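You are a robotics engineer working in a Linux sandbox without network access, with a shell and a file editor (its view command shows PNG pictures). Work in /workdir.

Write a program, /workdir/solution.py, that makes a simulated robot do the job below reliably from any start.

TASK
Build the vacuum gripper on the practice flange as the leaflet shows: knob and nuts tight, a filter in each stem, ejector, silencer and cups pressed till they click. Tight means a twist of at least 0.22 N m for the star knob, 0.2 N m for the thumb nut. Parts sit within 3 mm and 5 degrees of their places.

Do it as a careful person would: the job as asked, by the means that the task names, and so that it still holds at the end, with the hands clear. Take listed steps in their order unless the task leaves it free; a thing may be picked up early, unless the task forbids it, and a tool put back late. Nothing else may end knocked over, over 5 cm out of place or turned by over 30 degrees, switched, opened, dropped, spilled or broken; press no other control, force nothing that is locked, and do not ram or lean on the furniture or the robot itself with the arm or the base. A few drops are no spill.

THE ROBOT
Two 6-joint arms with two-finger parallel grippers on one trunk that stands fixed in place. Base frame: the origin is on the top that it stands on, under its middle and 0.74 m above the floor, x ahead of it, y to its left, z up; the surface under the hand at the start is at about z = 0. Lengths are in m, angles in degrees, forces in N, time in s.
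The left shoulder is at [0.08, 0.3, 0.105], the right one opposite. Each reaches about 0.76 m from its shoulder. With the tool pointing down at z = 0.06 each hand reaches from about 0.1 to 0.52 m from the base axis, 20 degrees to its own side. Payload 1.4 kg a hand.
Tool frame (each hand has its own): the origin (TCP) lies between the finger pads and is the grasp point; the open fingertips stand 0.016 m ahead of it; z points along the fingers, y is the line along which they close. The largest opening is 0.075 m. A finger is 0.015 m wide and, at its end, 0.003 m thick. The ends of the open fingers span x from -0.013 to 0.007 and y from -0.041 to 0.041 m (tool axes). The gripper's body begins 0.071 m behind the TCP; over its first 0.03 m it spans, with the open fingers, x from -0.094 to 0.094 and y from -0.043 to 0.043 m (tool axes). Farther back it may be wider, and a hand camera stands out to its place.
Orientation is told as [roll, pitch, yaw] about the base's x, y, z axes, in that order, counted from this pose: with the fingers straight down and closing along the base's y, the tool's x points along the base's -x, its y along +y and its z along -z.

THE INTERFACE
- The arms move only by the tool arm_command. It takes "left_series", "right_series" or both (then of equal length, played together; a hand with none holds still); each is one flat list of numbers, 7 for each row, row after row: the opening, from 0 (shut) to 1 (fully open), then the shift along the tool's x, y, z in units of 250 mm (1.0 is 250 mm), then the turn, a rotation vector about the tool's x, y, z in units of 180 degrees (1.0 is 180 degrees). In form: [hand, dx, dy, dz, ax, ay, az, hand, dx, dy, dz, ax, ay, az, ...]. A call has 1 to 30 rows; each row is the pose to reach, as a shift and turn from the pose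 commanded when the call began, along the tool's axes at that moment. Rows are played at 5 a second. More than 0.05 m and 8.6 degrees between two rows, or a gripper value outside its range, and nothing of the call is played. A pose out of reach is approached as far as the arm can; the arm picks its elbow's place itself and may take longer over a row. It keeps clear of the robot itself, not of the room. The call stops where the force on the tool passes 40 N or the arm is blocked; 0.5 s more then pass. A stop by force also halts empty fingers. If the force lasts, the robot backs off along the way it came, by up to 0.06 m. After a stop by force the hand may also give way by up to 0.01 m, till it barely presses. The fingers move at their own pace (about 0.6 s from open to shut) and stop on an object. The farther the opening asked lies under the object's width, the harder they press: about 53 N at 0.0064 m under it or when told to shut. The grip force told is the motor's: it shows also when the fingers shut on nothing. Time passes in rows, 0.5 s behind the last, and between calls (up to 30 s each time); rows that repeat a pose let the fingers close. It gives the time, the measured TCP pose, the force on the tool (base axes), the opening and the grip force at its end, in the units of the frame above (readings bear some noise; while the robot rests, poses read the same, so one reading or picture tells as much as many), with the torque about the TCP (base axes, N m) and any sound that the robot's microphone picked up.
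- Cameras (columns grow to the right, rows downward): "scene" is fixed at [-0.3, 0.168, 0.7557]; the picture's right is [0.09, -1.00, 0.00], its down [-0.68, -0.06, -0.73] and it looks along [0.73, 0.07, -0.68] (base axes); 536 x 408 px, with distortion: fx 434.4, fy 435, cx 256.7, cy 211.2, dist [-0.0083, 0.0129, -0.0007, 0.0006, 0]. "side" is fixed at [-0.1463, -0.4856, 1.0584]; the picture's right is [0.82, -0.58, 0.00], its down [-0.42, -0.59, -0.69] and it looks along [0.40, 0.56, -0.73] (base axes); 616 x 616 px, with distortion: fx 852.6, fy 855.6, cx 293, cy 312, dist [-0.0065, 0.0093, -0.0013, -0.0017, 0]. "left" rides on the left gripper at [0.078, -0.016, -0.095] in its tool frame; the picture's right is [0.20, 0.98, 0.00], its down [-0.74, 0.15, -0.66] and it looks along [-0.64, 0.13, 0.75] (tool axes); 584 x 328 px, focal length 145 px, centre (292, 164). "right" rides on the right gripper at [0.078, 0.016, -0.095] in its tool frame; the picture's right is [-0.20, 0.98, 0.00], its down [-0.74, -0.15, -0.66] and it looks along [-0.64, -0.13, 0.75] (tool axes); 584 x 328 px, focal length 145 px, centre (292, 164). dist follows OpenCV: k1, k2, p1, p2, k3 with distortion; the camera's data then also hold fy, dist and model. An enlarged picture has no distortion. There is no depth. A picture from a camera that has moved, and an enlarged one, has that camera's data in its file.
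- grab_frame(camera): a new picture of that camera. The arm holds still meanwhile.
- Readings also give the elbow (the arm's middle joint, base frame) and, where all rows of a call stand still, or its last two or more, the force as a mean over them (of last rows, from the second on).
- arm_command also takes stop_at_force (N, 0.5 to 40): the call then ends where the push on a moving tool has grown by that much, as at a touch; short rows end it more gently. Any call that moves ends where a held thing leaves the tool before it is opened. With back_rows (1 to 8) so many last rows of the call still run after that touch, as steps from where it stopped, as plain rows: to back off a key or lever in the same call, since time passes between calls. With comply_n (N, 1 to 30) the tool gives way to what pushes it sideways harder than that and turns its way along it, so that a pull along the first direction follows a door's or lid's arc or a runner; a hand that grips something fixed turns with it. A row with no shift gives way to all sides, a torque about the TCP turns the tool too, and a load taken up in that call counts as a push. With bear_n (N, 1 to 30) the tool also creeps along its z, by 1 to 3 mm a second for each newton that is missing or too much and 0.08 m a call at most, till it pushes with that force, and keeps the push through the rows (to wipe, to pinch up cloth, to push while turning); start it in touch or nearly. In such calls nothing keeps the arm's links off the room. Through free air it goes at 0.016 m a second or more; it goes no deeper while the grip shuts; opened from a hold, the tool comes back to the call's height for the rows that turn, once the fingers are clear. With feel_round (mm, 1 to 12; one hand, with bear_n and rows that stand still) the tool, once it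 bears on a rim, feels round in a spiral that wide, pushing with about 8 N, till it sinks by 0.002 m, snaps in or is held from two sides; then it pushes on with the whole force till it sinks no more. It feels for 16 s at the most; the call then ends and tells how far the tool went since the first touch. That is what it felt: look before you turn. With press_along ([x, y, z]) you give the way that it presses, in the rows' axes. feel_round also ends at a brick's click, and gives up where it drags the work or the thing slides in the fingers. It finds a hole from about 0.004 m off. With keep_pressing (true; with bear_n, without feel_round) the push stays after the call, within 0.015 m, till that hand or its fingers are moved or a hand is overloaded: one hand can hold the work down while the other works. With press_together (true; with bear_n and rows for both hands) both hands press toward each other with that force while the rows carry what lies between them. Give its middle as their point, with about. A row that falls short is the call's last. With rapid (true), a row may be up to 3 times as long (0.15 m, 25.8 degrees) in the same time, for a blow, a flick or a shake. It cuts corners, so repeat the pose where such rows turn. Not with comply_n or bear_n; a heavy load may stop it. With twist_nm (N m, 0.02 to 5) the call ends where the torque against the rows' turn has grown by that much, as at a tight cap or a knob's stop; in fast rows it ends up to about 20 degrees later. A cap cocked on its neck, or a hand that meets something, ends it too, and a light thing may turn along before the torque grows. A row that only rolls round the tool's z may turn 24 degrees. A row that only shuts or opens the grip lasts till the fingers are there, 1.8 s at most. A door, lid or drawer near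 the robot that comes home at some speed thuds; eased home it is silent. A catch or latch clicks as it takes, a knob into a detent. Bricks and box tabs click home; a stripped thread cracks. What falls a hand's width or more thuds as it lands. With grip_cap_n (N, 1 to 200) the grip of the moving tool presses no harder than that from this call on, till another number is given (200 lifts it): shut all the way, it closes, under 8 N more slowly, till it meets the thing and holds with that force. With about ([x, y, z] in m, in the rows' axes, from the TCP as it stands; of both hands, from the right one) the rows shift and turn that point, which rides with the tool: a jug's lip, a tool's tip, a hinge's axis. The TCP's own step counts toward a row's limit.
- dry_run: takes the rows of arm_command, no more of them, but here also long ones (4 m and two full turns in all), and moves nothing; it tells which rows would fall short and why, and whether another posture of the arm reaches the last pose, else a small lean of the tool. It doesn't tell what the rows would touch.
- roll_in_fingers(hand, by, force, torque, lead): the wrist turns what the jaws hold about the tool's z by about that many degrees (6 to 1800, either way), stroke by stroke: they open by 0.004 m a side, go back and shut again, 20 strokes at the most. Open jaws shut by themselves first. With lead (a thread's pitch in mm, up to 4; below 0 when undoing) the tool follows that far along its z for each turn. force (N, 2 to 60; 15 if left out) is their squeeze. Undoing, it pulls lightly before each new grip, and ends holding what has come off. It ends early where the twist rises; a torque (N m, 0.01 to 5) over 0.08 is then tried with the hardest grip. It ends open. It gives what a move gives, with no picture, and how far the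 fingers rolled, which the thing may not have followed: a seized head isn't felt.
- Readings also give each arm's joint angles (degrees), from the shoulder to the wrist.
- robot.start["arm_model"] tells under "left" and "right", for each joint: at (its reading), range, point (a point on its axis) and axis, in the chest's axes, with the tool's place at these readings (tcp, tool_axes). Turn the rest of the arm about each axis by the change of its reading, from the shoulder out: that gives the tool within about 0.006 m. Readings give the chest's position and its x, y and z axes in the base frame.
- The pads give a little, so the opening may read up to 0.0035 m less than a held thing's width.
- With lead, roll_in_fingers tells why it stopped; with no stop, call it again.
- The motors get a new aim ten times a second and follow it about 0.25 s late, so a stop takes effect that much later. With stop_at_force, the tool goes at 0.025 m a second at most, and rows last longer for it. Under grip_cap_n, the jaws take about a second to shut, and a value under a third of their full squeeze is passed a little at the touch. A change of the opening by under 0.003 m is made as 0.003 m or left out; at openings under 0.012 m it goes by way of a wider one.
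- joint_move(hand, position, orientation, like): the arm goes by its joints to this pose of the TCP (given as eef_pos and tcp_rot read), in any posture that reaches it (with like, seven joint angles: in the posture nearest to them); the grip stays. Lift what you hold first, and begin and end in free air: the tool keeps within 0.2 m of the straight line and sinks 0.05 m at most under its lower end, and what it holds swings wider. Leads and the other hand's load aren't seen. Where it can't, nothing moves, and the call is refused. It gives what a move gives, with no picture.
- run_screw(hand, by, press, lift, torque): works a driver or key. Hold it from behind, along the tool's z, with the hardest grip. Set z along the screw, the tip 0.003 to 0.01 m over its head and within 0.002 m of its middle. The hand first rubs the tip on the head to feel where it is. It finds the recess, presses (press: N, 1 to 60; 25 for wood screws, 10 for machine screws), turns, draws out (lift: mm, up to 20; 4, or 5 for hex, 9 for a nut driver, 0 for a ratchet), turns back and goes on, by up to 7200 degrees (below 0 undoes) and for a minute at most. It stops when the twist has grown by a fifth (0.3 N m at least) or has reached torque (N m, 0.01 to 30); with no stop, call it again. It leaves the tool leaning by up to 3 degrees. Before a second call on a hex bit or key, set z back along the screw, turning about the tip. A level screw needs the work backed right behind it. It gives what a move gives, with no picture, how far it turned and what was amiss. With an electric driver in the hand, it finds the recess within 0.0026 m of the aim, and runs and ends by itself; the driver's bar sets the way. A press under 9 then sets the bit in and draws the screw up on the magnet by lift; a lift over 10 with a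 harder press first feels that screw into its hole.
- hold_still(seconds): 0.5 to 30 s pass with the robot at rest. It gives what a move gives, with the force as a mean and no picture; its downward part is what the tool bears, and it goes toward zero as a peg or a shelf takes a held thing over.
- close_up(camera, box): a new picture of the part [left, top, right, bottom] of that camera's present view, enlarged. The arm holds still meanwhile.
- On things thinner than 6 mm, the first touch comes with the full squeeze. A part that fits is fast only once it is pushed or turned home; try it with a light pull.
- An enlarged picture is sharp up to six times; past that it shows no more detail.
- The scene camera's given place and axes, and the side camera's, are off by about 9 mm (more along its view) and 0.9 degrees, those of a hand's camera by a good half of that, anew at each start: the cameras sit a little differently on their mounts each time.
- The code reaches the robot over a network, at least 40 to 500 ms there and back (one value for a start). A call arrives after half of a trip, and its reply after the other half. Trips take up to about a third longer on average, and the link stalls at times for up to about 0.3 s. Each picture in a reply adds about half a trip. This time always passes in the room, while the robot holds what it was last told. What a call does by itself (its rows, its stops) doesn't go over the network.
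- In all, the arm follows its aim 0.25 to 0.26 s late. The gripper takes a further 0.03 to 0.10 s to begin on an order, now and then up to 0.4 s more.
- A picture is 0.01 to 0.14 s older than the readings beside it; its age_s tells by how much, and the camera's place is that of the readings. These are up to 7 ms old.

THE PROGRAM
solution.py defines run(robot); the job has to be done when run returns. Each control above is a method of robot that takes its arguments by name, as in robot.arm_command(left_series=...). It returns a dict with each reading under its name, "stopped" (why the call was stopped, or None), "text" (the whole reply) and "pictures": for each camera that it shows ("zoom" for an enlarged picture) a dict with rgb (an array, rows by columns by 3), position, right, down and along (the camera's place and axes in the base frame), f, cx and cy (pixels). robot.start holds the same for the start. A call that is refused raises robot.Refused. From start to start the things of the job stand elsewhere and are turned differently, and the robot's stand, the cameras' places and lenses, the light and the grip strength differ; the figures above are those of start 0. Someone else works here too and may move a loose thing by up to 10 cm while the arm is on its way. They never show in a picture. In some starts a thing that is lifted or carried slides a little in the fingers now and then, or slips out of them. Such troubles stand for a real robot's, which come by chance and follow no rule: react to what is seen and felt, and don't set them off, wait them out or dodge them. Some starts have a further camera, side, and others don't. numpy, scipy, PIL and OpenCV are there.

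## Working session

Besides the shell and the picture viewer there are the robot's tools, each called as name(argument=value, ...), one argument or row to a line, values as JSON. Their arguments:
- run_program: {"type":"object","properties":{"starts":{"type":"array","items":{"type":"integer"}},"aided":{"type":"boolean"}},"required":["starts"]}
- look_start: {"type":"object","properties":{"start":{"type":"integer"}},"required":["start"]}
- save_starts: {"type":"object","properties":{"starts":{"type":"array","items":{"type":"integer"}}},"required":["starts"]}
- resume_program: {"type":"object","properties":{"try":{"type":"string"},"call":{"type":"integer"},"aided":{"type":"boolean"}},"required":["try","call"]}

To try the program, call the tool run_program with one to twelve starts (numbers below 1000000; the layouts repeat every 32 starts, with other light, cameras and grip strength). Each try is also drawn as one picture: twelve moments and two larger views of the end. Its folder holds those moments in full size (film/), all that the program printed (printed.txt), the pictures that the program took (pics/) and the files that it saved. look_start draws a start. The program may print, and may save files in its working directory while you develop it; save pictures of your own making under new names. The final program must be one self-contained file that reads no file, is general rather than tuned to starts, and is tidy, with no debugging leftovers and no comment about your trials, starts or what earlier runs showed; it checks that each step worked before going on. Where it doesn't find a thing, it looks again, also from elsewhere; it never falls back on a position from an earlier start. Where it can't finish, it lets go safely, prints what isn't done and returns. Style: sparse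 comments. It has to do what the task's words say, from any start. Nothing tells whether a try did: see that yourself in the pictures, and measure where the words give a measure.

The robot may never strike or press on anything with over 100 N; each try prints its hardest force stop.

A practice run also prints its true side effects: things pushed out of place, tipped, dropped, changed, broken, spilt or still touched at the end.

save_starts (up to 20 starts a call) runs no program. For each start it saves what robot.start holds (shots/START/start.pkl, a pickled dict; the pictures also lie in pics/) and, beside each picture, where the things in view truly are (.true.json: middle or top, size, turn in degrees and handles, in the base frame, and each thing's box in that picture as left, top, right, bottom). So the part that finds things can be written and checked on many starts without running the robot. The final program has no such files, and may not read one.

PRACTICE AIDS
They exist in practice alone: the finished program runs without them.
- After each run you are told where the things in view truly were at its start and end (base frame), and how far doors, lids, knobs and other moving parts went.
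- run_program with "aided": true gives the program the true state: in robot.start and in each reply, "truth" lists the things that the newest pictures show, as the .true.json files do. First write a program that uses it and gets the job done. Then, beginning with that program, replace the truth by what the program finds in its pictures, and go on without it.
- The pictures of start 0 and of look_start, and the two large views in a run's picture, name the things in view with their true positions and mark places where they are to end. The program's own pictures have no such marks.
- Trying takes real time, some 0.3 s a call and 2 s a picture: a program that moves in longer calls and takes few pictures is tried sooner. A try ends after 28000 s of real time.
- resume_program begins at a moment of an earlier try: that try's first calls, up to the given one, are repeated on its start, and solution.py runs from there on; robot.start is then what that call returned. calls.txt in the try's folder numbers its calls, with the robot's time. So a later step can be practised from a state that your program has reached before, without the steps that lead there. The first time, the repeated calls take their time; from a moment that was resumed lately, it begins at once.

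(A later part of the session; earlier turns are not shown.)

```bash
cd /workdir && grep -v "candidate\|route\|   look\|stroke \|guess\|patch\|loosened\|slid\|  at \|leaflet" runs/070_start195/notes.txt | tail -120; tail -30 runs/070_start195/printed.txt
```

```text
[15 16] found keeper left [382.9 495.3  12.8] [  0.3  -0.  175. ]
[16 16] found cup left [205.4 -15.   -0. ] [-0. -0.  0.]
[19 16] found cup left [ 195.  -166.3    0. ] [0. 0. 0.]
[20 16] found cup left [ 265.4 -102.8    0. ] [0. 0. 0.]
[22 16] found knob left [174.9 104.1   0.1] [ 0. -0. -0.]
[23 16] found nut left [112.9 -44.9   0.1] [-0.  0. -0.]
[24 16] found nut left [205.8 -85.9   0.1] [-0. -0.  0.]
[26 16] found cup side [ 180.6 -239.5   -0.1] [-0. -0.  0.]
[30 27] found tray left [ 373.5 -115.1   -0. ] [ -0.   -0.  -94.5]
[36 44] take frame [-0.53  0.59  0.21] [-0.7  0.2 -0.7]
[37 46] took frame 0.0479 [-0.3 -0.  18.4] [180.    5.9 180. ]
[40 48] lifted [-1.3  0.1 18.6] [ 179.9    5.9 -179.9] [ 0.3  0.7 -2.6]
[51 69]   over 0.034514103456812606
[57 78] inspect frame 0.98 [-0.   0.1  0.7] [ 0.2 -0.1 -0. ]
[64 91] take knob [-0.18 -0.16 -1.23] [0.2 0.2 0. ]
[65 92] took knob 0.0346 [ 2.5 -0.  21.6] [-164.8   -4.1  104.8]
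[68 95] lifted [ 2.   0.1 21.5] [-164.9   -4.4  104.8] [ 0.1 -0.9 -0.2]
[69 98] STOP None stopped in row 5 (left hand): the held thing left the tool; the commanded pose is now the measured one
[76 103]   overlook 1 0.98 0.98 [135.6 149.5  87.4] [180.  -10.  116.7]
[79 109] found stray knob [144.3 131.6  15.4] [ 180.    0. -180.]
[79 109] turn knob [144.3 131.6  15.4] [ 180.    0. -180.] -> [137.5  80.2  19.6] [100.5  18.1 173.7] lean 180 -> 100 tool [145.9 136.5  14.6] [-180.    48.    71.6] [137.8  81.9  24.6] [180.  -32.   80.4] 0.66
[86 150]   overlook 1 0.96 0.96 [ 89.3 136.1  87.8] [180.  -10.  100.1]
[89 156] found stray knob [ 82.1 175.5  15.6] [-180.    0.  180.]
[92 162] turn knob [ 82.1 175.5  15.6] [-180.    0.  180.] -> [142.2  95.4  19.6] [-101.    24.7  150.8] lean 180 -> 100 tool [ 83.7 171.9  16.3] [180.  -34.  115.1] [142.2  95.4  23.6] [180.   46.   65.4] 0.00
[97 197] take knob [ 0.63 -0.7   0.83] [0.  0.1 1.3]
[98 199] took knob 0.0344 [2.4 0.  1.5] [ 31.7 -13.8 -68.9]
[101 202] lifted [2.4 0.1 2. ] [ 35.9 -15.1 -69.8] [ 0.4 -0.5 -0.6]
[111 218]   overlook 1 0.98 0.98 [141.9 135.8  87.9] [180.    5.  116.5]
[114 222] found stray knob [150.8 117.7  -0.2] [0. 0. 0.]
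[119 232] take knob [ 0.45 -0.18  0.88] [ 0.5 -0.9  0.2]
[120 233] took knob 0.0344 [ 1.7  0.  19. ] [-165.     5.    72.1]
[123 236] lifted [ 1.6  0.1 19. ] [-164.9    5.    72.2] [-0.1  0.5 -1.5]
[128 248]   over 0.018092094273969628
[180 394] STOP None stopped in row 24 (left hand): the torque grew by the amount asked; the commanded pose is now the measured one
[192 409] tight [0.18 0.31 0.29 0.33 0.49 0.61 0.64]
[196 413] inspect knob 0.81 [-0.1 -0.2 -0.2] [ -0.   -0.  -95.2]
[201 421] take stem [-0.35 -0.57 -1.73] [-1.5 -0.2  0.9]
[202 422] took stem 0.0207 [ 6.9 -0.  34.6] [ 167.   -10.1 -127.2]
[205 426] lifted [ 6.9  0.2 34.4] [ 166.9  -10.5 -127.1] [ 0.3  0.5 -1.3]
[214 443]   over 0.015799251551126554
[220 450] inspect stem 0.90 [ 0.3 -0.1 -0.1] [ 0.1 -0.1 -2.5]
[225 456] take stem [-0.86 -0.53 -0.75] [ 0.2 -1.8 -0.1]
[226 458] took stem 0.0205 [ 8.8 -0.  32.5] [ 163.3  -14.8 -130.5]
[229 461] lifted [ 9.1 -0.1 32.9] [ 163.1  -14.6 -130.6] [-0.1  0.1 -0.8]
[234 468]   over 0.01420883144957498
[240 476] inspect stem 0.83 [-0.1  0.1  0.4] [  0.   -0.  -10.8]
[247 489] take stem [-0.73  0.51 -0.61] [ 0.  -0.1  0. ]
[248 490] took stem 0.0205 [12.2 -0.  32.6] [ 159.7  -20.1 -132.9]
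[251 493] lifted [12.2 -0.3 32.7] [ 159.5  -19.7 -133. ] [-2.4  2.6 -1.3]
[261 514]   over 0.015460316204158386
[267 522] inspect stem 0.91 [0.1 0.2 0.3] [-0.  -0.  33.2]
[274 536] take stem [-0.55  0.2  -2.88] [-1.2  1.8 -0.6]
[275 537] took stem 0.0207 [15.4 -0.  34. ] [ 157.   -24.9 -134.7]
[278 540] lifted [15.7 -0.  33.8] [ 157.1  -24.8 -134.8] [-1.   1.  -0.6]
[280 545] DROPPED stem [0.19 0.12 0.13] at [ 0.03 -0.1 ]
[281 546] HEARD thud None
[287 551]   overlook 1 0.96 0.96 [159.4 115.5  93.3] [180.    5.  118.3]
[290 556] found stray stem [152.4 141.9  14.5] [180.   85.  -36.7]
[290 556] ===== stem 5 real 763 cpu 148
[290 556] turn stem [152.4 141.9  14.5] [180.   85.  -36.7] -> [131.9  74.7  14.3] [ 180.    85.  -114.8] lean 95 -> 95 tool [132.4 156.7  19.3] [180.    0.  143.3] [142.3  97.3  19.2] [180.    0.   65.3] 0.35
[297 588] take stem [ 0.61 -0.78  0.69] [ 0.1  0.  -0.5]
[298 589] took stem 0.0209 [-25.9  -0.    4.1] [  -0.  -85. -180.]
[301 592] lifted [-26.2   0.    4.7] [   0.3  -85.4 -180. ] [-0.1 -0.9 -0.7]
[302 594] STOP None stopped in row 4 (left hand): the held thing left the tool; the commanded pose is now the measured one
[302 594] TROUBLE the arm stopped (stopped in row 4 (left hand): the held thing left the tool; the commanded pose is now the measured one)
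[318 599]   overlook 1 0.96 0.96 [ 81.9 137.7  93.1] [180.  -10.   97.7]
[321 609] found stray stem [ 88.7 168.5  14.3] [179.7  85.5 -36.6]
[321 609] turn stem [ 88.7 168.5  14.3] [179.7  85.5 -36.6] -> [118.7  46.5  14.3] [179.7  85.5 -48.9] lean 94 -> 94 tool [ 80.5 174.6  20.4] [180.   -6.  143.7] [111.9  54.2  20.4] [180.   -6.  131.4] 0.00
[323 628] TROUBLE the arm stopped (row 6 (row 6: the arm would meet the robot's body; short by 0.003 m and 3.0 degrees))
[326 632] turn stem [ 88.7 168.5  14.3] [179.7  85.5 -36.6] -> [118.7  46.5  14.3] [179.7  85.5 -48.9] lean 94 -> 94 tool [ 81.  174.1  20.3] [180.  -12.  143.7] [112.4  53.7  20.3] [180.  -12.  131.4] 0.00
[328 650] TROUBLE the arm stopped (row 2 (row 2: the arm would meet the robot's body; short by 0.004 m and 1.0 degrees))
[331 653] RESULT stem the arm stopped (row 2 (row 2: the arm would meet the robot's body; short by 0.004 m and 1.0 degrees))
[336 660] take cup [ 1.13 -0.23  0.8 ] [-0.5  0.2 -0.4]
[337 662] took cup 0.0358 [ 2.1  0.  25. ] [-165.9   -7.1  116.1]
[340 665] lifted [ 0.9 -0.3 26.2] [-165.1   -7.2  116.1] [-0.6 -0.4 -0.7]
[342 670] DROPPED cup [0.21 0.02 0.12] at [ 0.12 -0.08]
[343 671] HEARD thud None
[348 675]   overlook 1 0.94 0.94 [180.4  78.8  97.4] [180.    5.  118.6]
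[351 679] found stray cup [209.3  25.8  -0.5] [0. 0. 0.]
[351 679] ===== cup 16 real 1072 cpu 208
[363 714] shove left True cup [208.2  26.5  -0.4] [0. 0. 0.] [208.2  26.5  37.6] [180.    0.   73.4] [-53.62  45.     0.  ]
[379 753]   pinched 0.0362 [ 1.25 -0.65  2.86] [-1.2 -0.1 -0.3]
[380 757]   shoved 0.0351 [0.48 0.93 0.68] [0.5 0.7 0. ]
[385 762]   overlook 1 0.98 0.98 [147.1  88.8  97.4] [180.    5.  112.4]
[388 765] found stray cup [154.7  70.2  -0. ] [0. 0. 0.]
[388 765] RESULT cup ok
[393 774] take filter [-0.32 -0.52  0.6 ] [-0.2  0.  -0.2]
[394 775] took filter 0.0104 [ 5.5 -0.  30. ] [ 168.9  -11.6 -135.8]
[397 779] lifted [ 5.9 -0.5 29.3] [ 168.8  -10.3 -136. ] [ 0.5 -0.7 -0.4]
[399 782] DROPPED filter [0.22 0.02 0.12] at [ 0.13 -0.07]
[400 784] HEARD thud None
[414 788]   overlook 1 0.98 0.98 [303.5  48.2 143. ] [180.  20. 134.]
[445 810]   overlook 1 0.98 0.98 [302.3  49.8 144.4] [180.   20.  134.1]
[527 871]   overlook 1 0.98 0.98 [331.2  12.5 106. ] [180.    5.  133.3]
[588 911] ===== filter 12 real 1620 cpu 281
[615 934]   overlook 1 0.98 0.98 [302.6  49.8 144.5] [-180.    20.   134.1]
[660 968] RESULT filter too long
[666 988] take ejector [-1.1  -0.61  1.06] [-0.1  0.8 -0.2]
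[667 989] took ejector 0.0205 [15. -0. 28.] [ 152.1  -31.5 -134.6]
[670 992] lifted [13.9 -0.2 27.7] [ 150.9  -31.7 -134.5] [-0.8  1.  -0.4]
[672 996] DROPPED ejector [0.37 0.03 0.12] at [0.12 0.08]
[673 997] HEARD thud None
[681 1002]   overlook 29 0.53 0.94 [320.4 -24.1  91. ] [180.    5.  135.7]
[684 1008] found stray ejector [340.4  39.2  11.8] [-179.    88.5   -1.1]
[684 1008] ===== ejector 11 real 1824 cpu 306
[696 1046] shove right False ejector [340.3  40.1  11.7] [-179.    88.5   -1.1] [285.4  36.   15.5] [150.1   2.5 171. ] [78.95 -2.91  0.  ]
[702 1072] STOP None stopped in row 7 (right hand): the force on the tool passed its limit at 42 N (the readings are from after the stop); the commanded pose is now the measured one
[702 1072] TROUBLE the arm stopped (stopped in row 7 (right hand): the force on the tool passed its limit at 42 N (the readings are from after the stop); the commanded pose is now the measured one)
[727 1128] shove right False ejector [339.6  40.1  11.7] [-179.    88.6   -1.2] [284.7  36.   15.5] [150.1   2.5 171.1] [78.94 -3.01  0.  ]
[733 1153] STOP None stopped in row 6 (right hand): the force on the tool passed its limit at 47 N (the readings are from after the stop); the commanded pose is now the measured one
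[733 1153] TROUBLE the arm stopped (stopped in row 6 (right hand): the force on the tool passed its limit at 47 N (the readings are from after the stop); the commanded pose is now the measured one)
[758 1221] shove right False ejector [339.6  40.   11.7] [-178.9   88.6   -1.2] [284.7  36.   15.5] [150.1   2.5 171.1] [78.94 -3.05  0.  ]
[765 1259]   pinched 0.0 [-3.21 -0.67 -2.43] [-0.3 -0.1  0.4]
[766 1264]   shoved 0.0 [-4.37  4.07 -2.32] [ 0.2  0.1 -0.3]
[782 1281]   overlook 1 0.83 0.83 [342.5  42.5  90.1] [ 180.    20.  -129.5]
[799 1298]   overlook 1 0.83 0.83 [342.3  42.1  90.7] [-180.    20.  -129.5]
[805 1310]   overlook 1 0.83 0.83 [342.2  42.5  90.4] [-180.    20.  -129.5]
[820 1330]   overlook 1 0.83 0.83 [342.4  42.3  90.8] [-180.    20.  -129.5]
[837 1349] TROUBLE there is no free way
[840 1358] RESULT ejector there is no free way
   the arm stopped (stopped in row 5 (left hand): the held thing left the tool; the commanded pose is now the measured one)
   the knob was not where it had been
stem [([-2.0, -148.0, 13.0], 95)] the arm stopped (row 2 (row 2: the arm would meet the robot's body; short by 0.004 m and 1.0 degrees)) 51 calls, till 331
cup [([123.0, -80.0, 17.0], 0)] ok 46 calls, till 388
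filter [] too long 261 calls, till 660
ejector [([110.0, 38.0, 11.0], 91)] there is no free way 168 calls, till 840
silencer not carried there is no free way
nut not carried there is no free way
keeper not carried there is no free way
Traceback (most recent call last):
  File "solution.py", line 2685, in run
    main(SPY)
    ~~~~^^^^^
  File "solution.py", line 2760, in main
    b.withdraw()
    ~~~~~~~~~~^^
  File "solution.py", line 2578, in withdraw
    arm.play(Room(arm, self.bodies()).route(np.r_[arm.aim[0], TUCKED[0], 0]), OPENING)
             ~~~~~~~~~~~~~~~~~~~~~~~~~~~~~~^^^^^^^^^^^^^^^^^^^^^^^^^^^^^^^^^
  File "solution.py", line 980, in route
    raise Trouble('there is no free way')
<run_path>.Trouble: there is no free way

calls 849 real 2635 cpu 450
```

```bash
cd /workdir && cat src/plan.py
```

```text
# ---------------------------------------------------------------- planning

# Per kind, in mm: the fingertips' height over the part's origin, its width in the grip, the opening to come at it with,
# and the heights over its seat at which it meets what takes it and at which it comes to rest.
Part = collections.namedtuple('Part', 'floor width opening entry rest')
PARTS = {kind: Part(*np.array(sizes) * MM) for kind, sizes in {
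    'frame': (5, 48, 68, 30, 0), 'knob': (6, 34, 48, 14, 7), 'stem': (19, 21, 36, 10, 0), 'keeper': (1.5, 33, 50, 36, 0),
    'nut': (7, 25, 37, 12, 5), 'silencer': (15, 17, 33, 10, 0), 'ejector': (15, 21, 36, 10, 0), 'filter': (18, 10.5, 26, 12, 0),
    'cup': (13, 38, 58, 20, 0)}.items()}
THREADS = {'knob': (1.25 * MM, 0.55), 'nut': (1.0 * MM, 0.45)}  # pitch, and the twist to read (N m), friction included
SNAPS = ('silencer', 'ejector', 'cup')
HEADINGS = {'frame': (0.0, math.pi), 'keeper': (math.pi / 2, -math.pi / 2)}
TILTS = np.radians([16, 10, 22, 28, 3, 33, 37, 41, 45, -6, -14, -22, -29])
SLEWS = np.radians(np.arange(-105, 106, 15))
HOVER, APPROACH = 0.045, 0.028
TURNING_TILTS = np.radians([*range(-48, -30, 2), *range(-30, 36, 6), *range(36, 51, 2)])
HOOK = np.array([0.002, 0, 0.012])
HOOK_SLEWS, HOOK_ROLLS = np.radians([0, -5, 5, -9, 9, -13, 13, -22, 22]), np.radians([-60, 60, -40, 40, -78, 78, -92, 92])
TUG, TUG_OPENING = 0.045, 0.028
PUSH_ANGLES = np.radians(list(itertools.product((0, -20, 20, -45, 45), (15, 30, -10, 45, 55, 65), (0, -45, 45, -85, 85))))
PINCH_TILTS, RUN_UP = np.radians(range(-54, 55, 9)), 0.018
TIP_CORNERS = np.array([(-7, 0, 13), (6, 0, 13)]) * MM

# The tool's pose in the part's frame, the part's turn in its seat, and how far the hand can turn it on from there.
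Grip = collections.namedtuple('Grip', 'cost hold turn stroke tilt', defaults=(0, 0, 0))
NO_GRIP = Grip(math.inf, None)
Drag = collections.namedtuple('Drag', 'tips end angles play')
Shove = collections.namedtuple('Shove', 'start way off opening place')


class Seat(Node):
    """A place for a part, on a thing or on the table."""

    def __init__(self, kind, local, parent=None, entry=0.0, final=False):
        super().__init__(local, parent)
        self.kind, self.entry, self.final = kind, entry, final
        self.part, self.grip, self.done, self.failed = None, NO_GRIP, False, []


def stance(kind, heading, tilt):
    R = tool_axes(heading, tilt)
    p = -0.012 * R[:, 2]
    p[2] = PARTS[kind].floor + 0.013 * math.cos(tilt) + 0.007 * abs(math.sin(tilt))
    return pose(p, R)


def best_heading(room, kind, T, tilt, rises, limit, headings):
    """The cost and heading of the handiest stance at a part's pose."""
    bearing, best = room.arm.bearing(T[:3, 3]) - yaw_of(T), (math.inf, 0.0)
    for cost, heading in sorted((0.12 * abs(wrap(h - bearing)), h) for h in headings or bearing + SLEWS):
        if cost >= best[0]:
            break
        strain = room.strain(T @ stance(kind, heading, tilt), PARTS[kind].opening, rises, min(limit, best[0] - cost))
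        if strain < limit:
            best = min(best, (cost + strain, heading))
    return best


def best_stroke(room, kind, T, tilt, rises, limit):
    """The cost, first heading and length of the longest clockwise stroke at a seat."""
    bearing, step = room.arm.bearing(T[:3, 3]) - yaw_of(T), math.radians(10)
    first, best = None, (math.inf, 0.0, 0.0)
    for heading in bearing + step * np.arange(10, -11, -1):
        if room.strain(T @ stance(kind, heading, tilt), PARTS[kind].opening, rises if first is None else rises[:1], limit) >= limit:
            first = None
        elif first is None:
            first = heading
        elif first - heading > 4.5 * step:
            best = min(best, (1.5 / (first - heading), first, first - heading))
    return best


def taking_cost(arm, kind, T, bodies, limit, tilts=TILTS):
    room = Room(arm, bodies + [Body(kind, T)])
    return min(best_heading(room, kind, T, tilt, (0, HOVER), limit, HEADINGS.get(kind))[0] + abs(tilt) for tilt in tilts)


def pressing_hold(arm, part, bodies):
    """The handiest hold from which a seated part can be pressed home, or None."""
    room, found = Room(arm, bodies), []
    bearing = arm.bearing(part.p) - yaw_of(part.T)
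    for tilt, slew in itertools.product(TILTS, SLEWS):
        hold = stance(part.kind, bearing + slew, tilt)
        if arm.can_press(part.T @ hold, part.p):
            strain = room.strain(part.T @ hold, PARTS[part.kind].opening, (0, HOVER / 2, HOVER), 0.95)
            if strain < 0.95:
                found.append((strain + abs(tilt - 0.2) + 0.12 * abs(slew), len(found), hold))
    return min(found)[2] if found else None


def liftable(arm, part, bodies):
    lift = np.vstack([apply(raised(part.T, rise), part.shape.points) for rise in (0.02, 0.035, 0.05, 0.07)])
    room = Room(arm, bodies)
    return room.clearance(lift, room.things).min() > (-0.002 if toppled(part.T) else 0.003)


def plan(arm, source, seat, before, after, limit):
    """The best grip to take a part from a pose, among the bodies before, to a seat, among the bodies after."""
    kind, best = seat.kind, NO_GRIP
    part, goal = Body(kind, source), Body(kind, seat.T)
    if toppled(source) or not liftable(arm, part, before):
        return best
    here, there = Room(arm, before + [part]), Room(arm, after + [goal])
    rises = (0, seat.entry, seat.entry + APPROACH)
    for tilt in TILTS:
        for headings in [[h] for h in HEADINGS[kind]] if kind == 'frame' else [HEADINGS.get(kind)]:
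            cost = 0.5 * abs(tilt - TILTS[0]) + 0.3 * seat.failed.count(tilt) + 0.2 * (seat.final and kind in SNAPS and tilt > 0.5)
            if cost < best.cost:
                taking, heading = best_heading(here, kind, source, tilt, (0, HOVER / 2, HOVER), limit, headings)
                cost += taking
            if cost >= best.cost:
                continue
            if seat.final and kind in THREADS:
                giving, last, stroke = best_stroke(there, kind, seat.T, tilt, rises, limit)
            else:
                giving, last, stroke = *best_heading(there, kind, seat.T, tilt, rises, limit, headings), 0
            if cost + giving < best.cost:
                best = Grip(cost + giving, stance(kind, heading, tilt), last - heading, stroke, tilt)
    return best


def free_spots(arm, part, bodies):
    """Poses on the bench with room around them for a part, the handiest first."""
    flange, room, shape = arm.cell.all('flange')[0], Room(arm, bodies), part.shape
    rim = shape.points[::1 + len(shape.points) // 40] * [1, 1, 0]
    turns, spots = np.radians([0, 25, -25] if part.kind in OBLONG else [0]), []
    for x, y, turn in itertools.product(np.arange(-0.39, 0.4, 0.03), np.arange(-0.3, 0.13, 0.03), turns):
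        p = apply(flange.T, [x, y, 0]) * [1, 1, 0] - shape.bottom * UP
        if 0.22 < arm.away(p) < 0.44:
            yaws = [arm.bearing(p) + turn - heading for heading in HEADINGS.get(part.kind, [0])]
            T = pose(p, rz(min(yaws, key=lambda yaw: abs(wrap(yaw - yaw_of(part.T))))))
            room_left = room.clearance(np.vstack([apply(T, rim + z * UP) for z in (0.01, 0.045)])).min()
            if room_left > 0.02 and apply(inv(flange.T) @ T, rim)[:, 1].min() > -0.33:
                spots.append((0.5 * np.linalg.norm(p - part.p) + 0.1 * abs(turn) - 5 * min(room_left, 0.06), len(spots), T))
    return [T for *_, T in sorted(spots)]


def pinch(part, waist, heading, tilt):
    """The tool's pose with the pads on a waist of a round part in any pose, and their tips clear of what it rests on."""
    R = tool_axes(heading, tilt)
    T = pose(apply(part.T, waist * MM * UP) - 0.007 * R[:, 2], R)
    return raised(T, max(0, part.floor() + 0.002 - apply(T, TIP_CORNERS)[:, 2].min()))


def pinches(arm, part, bodies, lean, limit):
    """The handiest holds on a round part from which the hand can put it down at a lean, each with the hand's tilt then."""
    kind, axis, room, found = part.kind, part.T[:3, 2], Room(arm, bodies + [part]), []
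    slack = math.radians(RESTS[kind].slack if lean == 0 else 12)
    headings = arm.bearing(part.middle()) + SLEWS if axis[2] < -0.99 else math.atan2(axis[1], axis[0]) + np.array([0, math.pi])
    for waist in RESTS[kind].waists:
        for heading, tilt in itertools.product(headings, TURNING_TILTS):
            T, ends = pinch(part, waist, heading, tilt), []
            hold = inv(part.T) @ T
            for last in TURNING_TILTS:
                R = tool_axes(0, last) @ hold[:3, :3].T
                miss = abs(lean_of(R) - math.radians(lean)) / slack
                low = 1 - lowest(placed(resting(kind, R, part.T[:3, 3], 0) @ hold, room.sole)) / 0.018 if miss < 1 else math.inf
                ends += [(0.4 * miss + max(0, low) + 0.3 * abs(last), last)] * bool(low < limit)
            strain = room.strain(T, PARTS[kind].opening, (0, HOVER / 2, HOVER), limit) if ends else math.inf
            found += [(strain + 0.2 * abs(tilt) + cost, len(found), last, hold) for cost, last in sorted(ends)[:1] if strain < limit]
        if found:
            return [(last, hold) for *_, last, hold in sorted(found)[:4]]
    return []


def landings(arm, kind, holds, bodies, spots, limit):
    """Seats, with their grips, in which a pinched part can be put down; spot by spot, the handiest first."""
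    room = Room(arm, bodies)
    for spot, slew in itertools.product(spots, sorted(SLEWS, key=abs)):
        for last, hold in holds:
            seat = Seat(kind, resting(kind, tool_axes(arm.bearing(spot) + slew, last) @ hold[:3, :3].T, spot, 0))
            seat.grip = Grip(room.strain(seat.T @ hold, PARTS[kind].opening, (0, APPROACH), limit), hold)
            if seat.grip.cost < limit:
                yield seat
                break


def plan_turn(arm, part, bodies, spots):
    """The next step that brings a toppled part upright: a quarter turn, or else a move to where that can be made."""
    lying = RESTS[part.kind].leans[1]
    now, then = (180, lying) if lean_of(part.T) > 2.4 else (lying, 0)
    for lean, limit in itertools.product((then, now), (0.7, 0.9)) if liftable(arm, part, bodies) else ():
        seats = landings(arm, part.kind, pinches(arm, part, bodies, lean, limit), bodies, spots, limit)
        for seat in itertools.islice(seats, 0, 150, 7 if lean == 180 else 1):
            R = rz(math.atan2(seat.T[1, 2], seat.T[0, 2])) @ ry(math.radians(lean))
            laid = Body(part.kind, resting(part.kind, R, Body(part.kind, seat.T).middle(), 0))
            if lean == then or pinches(arm, laid, bodies, then, 0.7):
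                return seat
    return None


def hook_pose(arm, tip, slew, tilt, roll):
    R = tool_axes(arm.bearing(tip) + slew, tilt) @ rz(roll)
    return pose(tip - R @ HOOK, R)


def hook_point(arm, keeper):
    """Where shut fingertips catch a keeper: in its nearer hole."""
    hole = min((apply(keeper.T, [0, s * STEM_AT[1] * MM, 0]) for s in (-1, 1)), key=arm.away)
    return hole + 0.001 * rz(arm.bearing(hole))[:, 0] + 0.003 * UP


def drag_path(arm, keeper, veer, bend):
    """Places of the fingertips, which sink to the table, veer aside for some steps and then head for the arm's foot,
    and poses of the keeper, which trails them."""
    tips, poses = [hook_point(arm, keeper)], [pose(keeper.p * [1, 1, 0])]
    for step in range(16):
        tip = (tips[-1] - 0.02 * rz(arm.bearing(tips[-1]) + veer * (step < bend))[:, 0]) * [1, 1, 0]
        x, y, _ = trail = unit(poses[-1][:3, 3] - tip)
        poses.append(pose(tip + 0.06 * trail, rz(math.atan2(x, -y))))
        tips.append(tip + max(0.0005, tips[-1][2] - 0.007) * UP)
    return tips, poses


def eased(arm, start, tip, slew, tilt, roll):
    """The hand straightens up as it comes nearer."""
    return hook_pose(arm, tip, slew, math.asin(max(0.4, math.sin(tilt) - 2.6 * (arm.away(start) - arm.away(tip)))), roll)


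def hook_angles(room, start, liked):
    """Slews, tilts and rolls at which the hand can hook a point, the handiest and those with the liked roll first."""
    found = []
    for slew, roll in itertools.product(HOOK_SLEWS, HOOK_ROLLS):
        best = (math.inf, 0.0)
        for tilt in itertools.takewhile(lambda tilt: tilt < best[1] + 0.1 or best[0] == math.inf, np.radians(np.arange(28, 73, 1.2))):
            strain = room.strain(hook_pose(room.arm, start, slew, tilt, roll), 0, (0, 0.024), 1)
            if strain < 1:
                best = min(best, (2 * strain + tilt, tilt))
        if best[0] < math.inf:
            found.append((best[0] + 0.5 * abs(slew) + 0.3 * abs(abs(roll) - 1.05) - 0.4 * (roll == liked), slew, best[1], roll))
    return [angles for _, *angles in sorted(found)]


def plan_drag(arm, keeper, bodies, play, roll=None):
    """The path and the hand's angles by which a far keeper can be drawn to where the hand can take it,
    even if it comes to lie turned by the play (degrees) and that many millimetres short."""
    start, room = hook_point(arm, keeper), Room(arm, bodies)
    outward, ways = unit((start - keeper.p) * [1, 1, 0]), []
    for veer, bend in [(0, 0)] + list(itertools.product(np.radians([-12, 12, -24, 24, -36, 36, -48, 48, -60]), (4, 9))):
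        tips, poses = drag_path(arm, keeper, veer, bend)
        if (tips[1] - start) @ outward < 0.002:
            continue
        swept = np.array([apply(T, [[0, y, 0.005] for y in (-0.055, 0, 0.06)]) for T in poses])
        margins = np.minimum.accumulate(room.clearance(swept[3:].reshape(-1, 3)).reshape(-1, 3).min(1))
        ways += [(0.3 * abs(veer) + 0.03 * n - 10 * min(margins[n - 3], 0.05), tips[:n + 1], poses[n])
                 for n in range(4, len(tips), 2) if margins[n - 3] > 0.027 and arm.away(poses[n][:3, 3]) < 0.61]
    choices = hook_angles(room, start, roll)
    for limit, (_, tips, end) in itertools.product((0.6, 0.9), sorted(ways, key=lambda way: way[0]) if choices else []):
        short = play * MM * rz(arm.bearing(end[:3, 3]))[:, 0]
        ends = [end] + [nudged(end, np.r_[short, 0, 0, math.radians(s * play)]) for s in (-1, 1)]
        if all(taking_cost(arm, 'keeper', T, bodies, 0.6 if T is end else 0.8, np.radians([16, 28, 35, 41, 45])) < math.inf for T in ends):
            for angles in choices:
                if all(room.strain(eased(arm, start, tip, *angles), 0) < limit for tip in tips[:1:-2]):
                    return Drag(tips, end, angles, play)
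    return None


def corner_pose(arm, keeper, angles, back=0.0):
    """The rolled hand with its fingers above and below a keeper's nearest corner, or so far back from there along the rest."""
    corner = min((np.array([11 * i, 62 * j, 3]) * MM for i, j in CORNERS), key=lambda p: arm.away(apply(keeper.T, p)))
    shift = keeper.T[:3, 0] * [1, 1, 0] * math.copysign(back, corner[0])
    return pose(shift) @ hook_pose(arm, apply(keeper.T, corner), *angles)


def plan_tug(arm, keeper, bodies, short=0.0):
    """The hand's angles for pinching a very far keeper by a corner that overhangs its rest, or None."""
    room, best = Room(arm, bodies), (1.2, ())
    if keeper.p[2] < 0.008 or arm.away(keeper.p) < 0.73:
        return None
    for angles in itertools.product(*map(np.radians, (range(-30, 31, 2), range(58, 74, 2), (-84, 84)))):
        strain = room.strain(corner_pose(arm, keeper, angles, short), TUG_OPENING, limit=best[0])
        if strain < best[0]:
            best = min(best, (max(strain, room.strain(corner_pose(arm, keeper, angles, TUG + 0.025), TUG_OPENING, (0, 0.03))), angles))
    return best[1] or None


def openness(room, p):
    """How much room there is over a place on the bench, less how far it lies out of the nearer arm's easy reach."""
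    away = min(arm.away(p) for arm in room.arm.cell.arms)
    return min(0.06, room.clearance(p * [1, 1, 0] + np.outer([0.01, 0.05, 0.08], UP)).min()) - max(0, 0.4 * (away - 0.44), 0.24 - away)


def shove_ways(room, part, pinched):
    """The headings and lengths by which a part could slide toward the open, the most useful first.
    Unless it is pinched, a lying or oblong part goes only lengthwise or crosswise."""
    points, middle, ways = apply(part.T, part.shape.points) + 0.003 * UP, part.middle(), []
    x, y, _ = part.T[:3, 0 if part.kind in OBLONG else 2]
    headings = math.atan2(y, x) + np.radians(range(0, 360, 20 if pinched or math.hypot(x, y) < 0.5 else 90))
    for heading, length in itertools.product(headings, (0.025, 0.045, 0.07)):
        d = rz(heading)[:, 0]
        margins = [room.clearance(points + s * d).min() for s in np.linspace(0, length, 5)]
        gain = openness(room, middle + length * d) - openness(room, middle)
        if gain > 0.008 and min(margins) > min(margins[0], 0.004) - 0.001:
            ways.append((-gain, heading, length))
    return [way for _, *way in sorted(ways)]


def end_pinches(arm, part):
    """Poses of the hand around a round part, anywhere along it."""
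    x, y, z = part.T[:3, 2]
    headings = arm.bearing(part.middle()) + SLEWS if abs(z) > 0.99 else math.atan2(y, x) + np.array([0, math.pi])
    waists = np.linspace(part.shape.bottom / MM + 4, part.shape.top / MM - 4, 5) if part.kind in RESTS else ()
    return [pinch(part, *choice) for choice in itertools.product(waists, headings, PINCH_TILTS)]


def pushes(arm, part, heading):
    """Poses of the shut hand behind a part."""
    line, floor = pose(part.middle() * [1, 1, 0], rz(heading)), part.floor()
    rear = apply(inv(line), np.vstack(part.pieces()))[:, 0].min()
    poses = [hook_pose(arm, apply(line, [rear - RUN_UP, 0, 0]), *angles) for angles in PUSH_ANGLES]
    return [raised(T, floor + 0.004 - apply(T, TIP_CORNERS)[:, 2].min()) for T in poses]


def plan_shove(arm, part, bodies, pinched):
    """How a part can be slid toward the open, pinched or else ahead of the shut fingers; or None."""
    room, around, opening = Room(arm, bodies), Room(arm, bodies + [part]), PARTS[part.kind].opening * pinched

    @functools.cache
    def starts(heading):
        poses = end_pinches(arm, part) if pinched else pushes(arm, part, heading)
        return sorted((around.strain(T, opening), k, T) for k, T in enumerate(poses))

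    for heading, length in shove_ways(room, part, pinched):
        way = (length if pinched else length + RUN_UP / 2) * rz(heading)[:, 0]
        for limit, (strain, _, T) in itertools.product((0.5, 0.85), starts(pinched or heading)):
            if strain < limit and all(room.strain(pose(s * way) @ T, opening) < limit for s in np.linspace(1, 0.15, 6)):
                for off in (0.05 * UP, 0.015 * UP - 0.05 * T[:3, 2]):
                    if all(around.strain(pose(s * off + end) @ T, opening) < limit for s in (0.3, 0.6, 1) for end in (0, way)):
                        return Shove(T, way, off, opening, part.T[:3, 3])
    return None
```

```bash
cd /workdir && cat src/job.py
```

```text
# ---------------------------------------------------------------- the job

STEMS = [(i * STEM_AT[0], j * STEM_AT[1]) for i, j in CORNERS]
STUDS = [(-STUD_AT, 0), (STUD_AT, 0)]

# The leaflet's steps: the part, its places on the frame and its height over the frame's underside (mm).
STEPS = [('frame', [(0, 0)], 0), ('knob', [(0, 0)], FRAME_THICK), ('stem', STEMS, FRAME_THICK), ('keeper', STUDS, FRAME_THICK + COLLAR),
         ('nut', STUDS, FRAME_THICK + COLLAR + KEEPER_THICK), ('silencer', [(-PORT_AT, 0)], FRAME_THICK),
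         ('ejector', [(PORT_AT, 0)], FRAME_THICK), ('filter', STEMS, FRAME_THICK + 28), ('cup', STEMS, FRAME_THICK + 32)]
ORDER = [kind for kind, *_ in STEPS]
FETCH = ('keeper', 'cup', 'knob', 'nut', 'stem', 'filter', 'keeper')


def find_flange(cell):
    cameras = [arm.camera for arm in cell.arms] + cell.fixed
    views = [cell.view(camera, cell.robot.start['pictures'][camera.name]) for camera in cameras]
    for inward in (0, 35, -25, None):
        for view in views:
            for T in candidates(cell, view, 'flange', 3):
                if confirm(cell, view.camera, 'flange', T):
                    return cell.things[-1]
        if inward is not None:
            for arm in cell.arms:
                arm.play([np.radians([-SIDE[arm.hand] * inward, -10, 95, 85, 0, 0])] * 2)
            views = (cell.snap(camera) for camera in cameras)
    raise Trouble('the flange is nowhere to be seen')


def park(arm):
    """Folds an arm up, and turns it outward if there is room."""
    folded = np.r_[arm.aim[0], TUCKED[1], 0]
    arm.play([np.r_[arm.aim[0], TUCKED[1, 0], arm.aim[2:]], folded])
    room = Room(arm, [t.body() for t in arm.cell.things])
    way = np.linspace(folded, np.r_[SIDE[arm.hand] * math.pi / 2, folded[1:]], 12)
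    if all(room.crowding(q, arm.tool.model(q), OPENING, (0.08, 0.08)) < 0.1 for q in way):
        arm.play(way[-1:])
    arm.parked = True


class Builder(Worker):
    def __init__(self, cell, flange):
        self.main, self.helper = sorted(cell.arms, key=lambda arm: arm.away(flange.p))
        super().__init__(cell, self.main)
        self.seats = []
        for kind, places, z in STEPS:
            seats = [Seat(kind, pose(np.array([x, y, FLANGE_TOP + z]) * MM), flange, PARTS[kind].entry, True) for x, y in places]
            self.seats += sorted(seats, key=lambda seat: -self.arm.away(seat.p))

    def use(self, arm):
        """Parks the other arm, and lets this one's camera find its own fingers and the bench."""
        other = self.helper if arm is self.main else self.main
        if other.parked:
            return
        if other is self.arm:
            self.withdraw()
        park(other)
        if abs(arm.aim[0]) > 1.5:
            arm.play([np.r_[0, arm.aim[1:]]])
        self.arm, arm.parked = arm, False
        with contextlib.suppress(Trouble):
            self.overlook(apply(self.fitted[0].T, [0, -0.12, 0]))
        for width in (0.05, OPENING):
            arm.set_width(width)
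            self.cell.look(arm.camera, apply(arm.T, [-0.01, 0, 0]), 0.055, things=arm.fingers)
        if self.begun:
            self.cell.look(arm.camera)

    def prepare(self):
        self.use(self.main)
        self.search()
        self.begun = True

    def ahead(self, part, seat):
        """The bodies that will stand around when a part is due for a seat."""
        step = ORDER.index(seat.kind)
        return ([t.body() for t in self.cell.things if t is not part and (t in self.fitted or t.kind not in ORDER[:step + 1])]
                + [Body(s.kind, s.T) for s in self.seats if s is not seat and not s.part and ORDER.index(s.kind) <= step])

    def move(self, part, seat):
        self.take(part, seat.grip.hold)
        self.lift(part)
        self.insert(part, seat)

    def set_aside(self, part, seat, reserved=()):
        """Stands a part where it can be taken to its seat from. False if there is no such place."""
        now, then = self.bodies(part), self.ahead(part, seat)
        limits = [limit for limit in (0.6, 0.85) if taking_cost(self.arm, part.kind, part.T, now, limit) < math.inf]
        spots = limits and free_spots(self.main, part, now + [Body(s.kind, s.T) for s in self.seats] + list(reserved))[:30]
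        for limit, T in itertools.product(limits, spots):
            spot = Seat(part.kind, T)
            if plan(self.main, T, seat, then, then, 0.6).cost < math.inf:
                spot.grip = plan(self.arm, part.T, spot, now, now, limit)
                if spot.grip.cost < math.inf:
                    note('set aside', part.kind, show(part.T), '->', show(T), '%.2f' % spot.grip.cost)
                    self.move(part, spot)
                    self.leave(spot)
                    self.let_go(part.kind)
                    self.look(part)
                    return True
        return False

    def open_seat(self, kind):
        return next(s for s in self.seats if s.kind == kind and not s.part)

    def out_of_reach(self, part):
        """Whether a part could not be taken from where it stands once it is due."""
        seat = self.open_seat(part.kind)
        then = self.ahead(part, seat)
        return plan(self.arm, part.T, seat, then, then, 0.65).cost == math.inf

    def make_room(self):
        """Fetches the parts that lie too far, or that the growing gripper would put out of the hand's reach."""
        for kind in FETCH:
            seat = self.open_seat(kind)
            for _ in range(8):
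                parts = sorted(self.loose(kind), key=lambda t: self.arm.away(t.p))
                if not any(self.out_of_reach(t) and self.bring_near(t, seat) for t in parts):
                    break

    def handiest(self, parts, seat, limit):
        """The part that is best taken to a seat, or None; sets the seat's grip."""
        grips = [plan(self.arm, t.T, seat, self.bodies(t), self.bodies(t), limit) for t in parts]
        seat.grip, part = min(zip(grips, parts), key=lambda pair: pair[0].cost)
        if seat.grip.cost < math.inf: note('chose', self.arm.hand, part.kind, show(part.T), 'cost %.2f tilt %.0f' % (seat.grip.cost, 180 - math.degrees(lean_of(seat.grip.hold))), 'stroke %.0f' % math.degrees(seat.grip.stroke))
        return part if seat.grip.cost < math.inf else None

    def choose(self, seat):
        """A part for the seat, brought within reach if need be; the other arm helps where the main one cannot get at any."""
        for _ in range(8):
            self.use(self.main)
            if not self.loose(seat.kind):
                self.search()
            parts = sorted(self.loose(seat.kind), key=lambda t: self.arm.away(t.p))
            if not parts:
                raise Trouble(f'no {seat.kind} is to be seen')
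            part = self.handiest(parts, seat, 0.7)
            if not part and any(self.bring_near(t, seat) for t in parts):
                continue
            part, parts = part or self.handiest(parts, seat, 0.95), [t for t in parts if self.helper.away(t.p) < 0.62]
            if parts and not part:
                self.use(self.helper)
                self.overlook(parts[0].p)
                self.cell.look(self.arm.camera)
                part = self.handiest(parts, seat, 0.7)
            if part:
                return part
            if not any(self.bring_near(t, seat) for t in parts) and not self.dislodge(seat.kind):
                break
        for part in self.loose(seat.kind):
            if not part.parent and part in self.cell.things:
                self.forget(part)
                self.search(part.p)
        raise Trouble(f'no {seat.kind} can be brought to its place')

    def bring_near(self, part, seat):
        if toppled(part.T):
            return self.turn_up(part, seat)
        return self.set_aside(part, seat) or part.kind == 'keeper' and self.draw_near(part)

    def dislodge(self, kind):
        """Slides a part that cannot be lifted from where it lies into the open. False if neither arm can."""
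        for pinched, arm, part in itertools.product((True, False), (self.main, self.helper), self.loose(kind)):
            move = not part.parent and arm.away(part.p) < 0.75 and plan_shove(arm, part.body(), self.bodies(part), pinched)
            if move:
                note('shove', arm.hand, pinched, part.kind, show(part.T), show(move.start), move.way * 1e3)
                self.use(arm)
                self.shove(part, move)
                return True
        return False

    def despite(self, part, planner):
        """The smallest groups of neighbours without which the planner finds a way for a part, each with that way."""
        near = sorted((t for t in self.loose() if t.kind in PARTS and t is not part), key=lambda t: np.linalg.norm(t.p - part.p))[:3]
        enough = []
        for group in (group for size in range(3) for group in itertools.combinations(near, size)):
            way = not any(set(smaller) <= set(group) for smaller in enough) and planner(self.bodies(part, *group))
            if way:
                enough.append(group)
                yield group, way

    def clear(self, group, reserved):
        return any(not toppled(t.T) and self.set_aside(t, self.open_seat(t.kind), reserved) for t in group)

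    def turn_up(self, part, seat):
        """Takes a toppled part one step toward standing, or clears a neighbour away. False if neither can be done."""
        then = self.ahead(part, seat)
        spots = free_spots(self.main, part, self.bodies(part) + [Body(s.kind, s.T) for s in self.seats])
        handy = (T[:3, 3] for T in spots if plan(self.main, T, seat, then, then, 0.6).cost < math.inf)
        spots = list(itertools.islice(handy, 0, 60, 2))
        for group, spot in self.despite(part, lambda bodies: plan_turn(self.arm, part.body(), bodies, spots)):
            if not group:
                note('turn', part.kind, show(part.T), '->', show(spot.T), 'lean %.0f -> %.0f' % tuple(np.degrees([lean_of(part.T), lean_of(spot.T)])), 'tool', show(part.T @ spot.grip.hold), show(spot.T @ spot.grip.hold), '%.2f' % spot.grip.cost)
                self.move(part, spot)
                self.leave(spot)
                self.forget(part)
                self.let_go(part.kind)
                self.search(spot.p)
                return True
            if self.clear(group, [part.body(), Body(part.kind, spot.T)]):
                return True
        return False

    def draw_near(self, keeper):
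        """Drags or tugs a keeper, or clears a neighbour out of its way. False if none of these can be done."""
        for play in (18, 0):
            for group, way in self.despite(keeper, lambda bodies: plan_drag(self.arm, keeper, bodies, play)):
                if not group:
                    note('drag', show(keeper.T), '->', show(way.end), np.degrees(way.angles), play)
                    self.drag(keeper, way)
                    return True
                if self.clear(group, [Body('keeper', pose(tip, way.end[:3, :3] @ rz(turn))) for tip in way.tips for turn in (0, 1.5)]):
                    return True
        angles = not self.seats[0].part and plan_tug(self.arm, keeper, self.bodies(keeper), 0.01)
        if angles:
            self.tug(keeper, angles)
        return bool(angles)

    def inspect(self, seat):
        """Checks that the part stands in its seat; the seats above it then go by it."""
        part, play = seat.part, spread(1, 4, 3, 2 * (seat.kind in OBLONG))
        support = self.look(part, 0.03, play=play) or 0
        if support < SEEN:
            self.overlook(seat.p, seat.p[2] + 0.09)
            support = max(self.look(part, camera=camera, play=play) or 0 for camera in [self.arm.camera] + self.cell.fixed)
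        miss = inv(seat.T) @ part.T
        note('inspect', part.kind, '%.2f' % support, show(miss))
        if support < UNSEEN or np.linalg.norm(miss[:3, 3]) > 0.0028 or lean_of(miss) > 0.07:
            if support < UNSEEN or part.kind not in THREADS:
                self.fitted.remove(part)
                seat.part = None
            if support < UNSEEN:
                self.lose(part)
            raise Trouble(f'the {part.kind} does not sit right')
        local = pose([*part.local[:2, 3], seat.local[2, 3]], rz(yaw_of(part.local)))
        self.cell.belief.attach(part, seat.parent, local, spread(0.25, 0.15, 0.2, 0.8 * (seat.kind in OBLONG)))
        for above in self.seats[self.seats.index(seat) + 1:]:
            if part.kind == 'frame' or part.kind == 'stem' and np.linalg.norm((above.p - seat.p)[:2]) < 0.005:
                above.local, above.parent = inv(seat.T @ pose(R=rz(seat.grip.turn))) @ above.T, part

    def fasten(self, seat):
        """Screws or presses a seated part home, with a new grip if it isn't held, and lets go of it."""
        if not self.arm.held:
            hold = pressing_hold(self.arm, seat.part, self.bodies()) if seat.kind in SNAPS else None
            note('regrip', hold is not None and show(hold))
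            if hold is not None:
                seat.grip = seat.grip._replace(hold=hold)
            self.take(seat.part, seat.grip.hold)
        if seat.kind in THREADS:
            self.screw(seat)
        elif seat.kind in SNAPS:
            self.press(seat)
        else:
            self.leave(seat)
        self.let_go(seat.kind)

    def fill(self, seat):
        if not seat.part:
            if seat is self.seats[0]:
                self.make_room()
            part = self.choose(seat)
            self.cell.heard.clear()
            self.move(part, seat)
            seat.part = part
            self.fitted.append(part)
            if seat.kind in SNAPS and not self.arm.can_press(self.arm.T, seat.p):
                self.leave(seat)
                self.let_go(seat.kind)
        if self.arm.held or not (seat.kind in SNAPS and self.cell.clicked()):
            self.fasten(seat)
        if seat.kind == 'knob':
            self.cell.belief.loosen(seat.parent, spread(0.2, 0, 0, 1.5))
        self.inspect(seat)
        seat.done = True

    def recover(self, seat):
        """Frees the hand after a mishap: a part that is still held goes back to where it came from."""
        arm = self.arm
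        part, arm.held = arm.held, None
        arm.aim, arm.bias = arm.aim + arm.bias, np.zeros(6)
        arm.play([arm.aim] * 2)
        if part and arm.width < 0.6 * PARTS[part.kind].width:
            self.forget(part)
        elif part:
            arm.held = part
            with contextlib.suppress(Trouble):
                if part is not seat.part:
                    self.put_back(part)
            self.leave(seat if part is seat.part else self.home)
        arm.set_width(max(arm.width + 0.008, PARTS[seat.kind].opening))
        arm.rise(0.04)
        if part and part not in self.cell.things:
            self.search(arm.tool.p)

    def build(self):
        for seat in self.seats:
            checkpoint(self, seat)
            for _ in range(8):
                if seat.done:
                    break
                try:
                    self.fill(seat)
                except Trouble as trouble:
                    print(f'{seat.kind}: {trouble}')
                    note('TROUBLE', trouble)
                    seat.failed.append(seat.grip.tilt)
                    with contextlib.suppress(Trouble):
                        self.recover(seat)
            if not seat.done:
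                raise Trouble(f'the {seat.kind} could not be fitted')

    def withdraw(self):
        arm = self.arm
        arm.play(Room(arm, self.bodies()).route(np.r_[arm.aim[0], TUCKED[0], 0]), OPENING)


def run(robot):
    cell, builder = Cell(robot), None
    try:
        builder = Builder(cell, find_flange(cell))
        builder.prepare()
        builder.build()
        print('The gripper is built.')
    except Trouble as trouble:
        missing = [seat.kind for seat in builder.seats if not seat.done] if builder else ORDER
        print(f'Giving up: {trouble}. Not fitted: {", ".join(missing)}.')
    if builder:
        with contextlib.suppress(Trouble):
            builder.withdraw()
```

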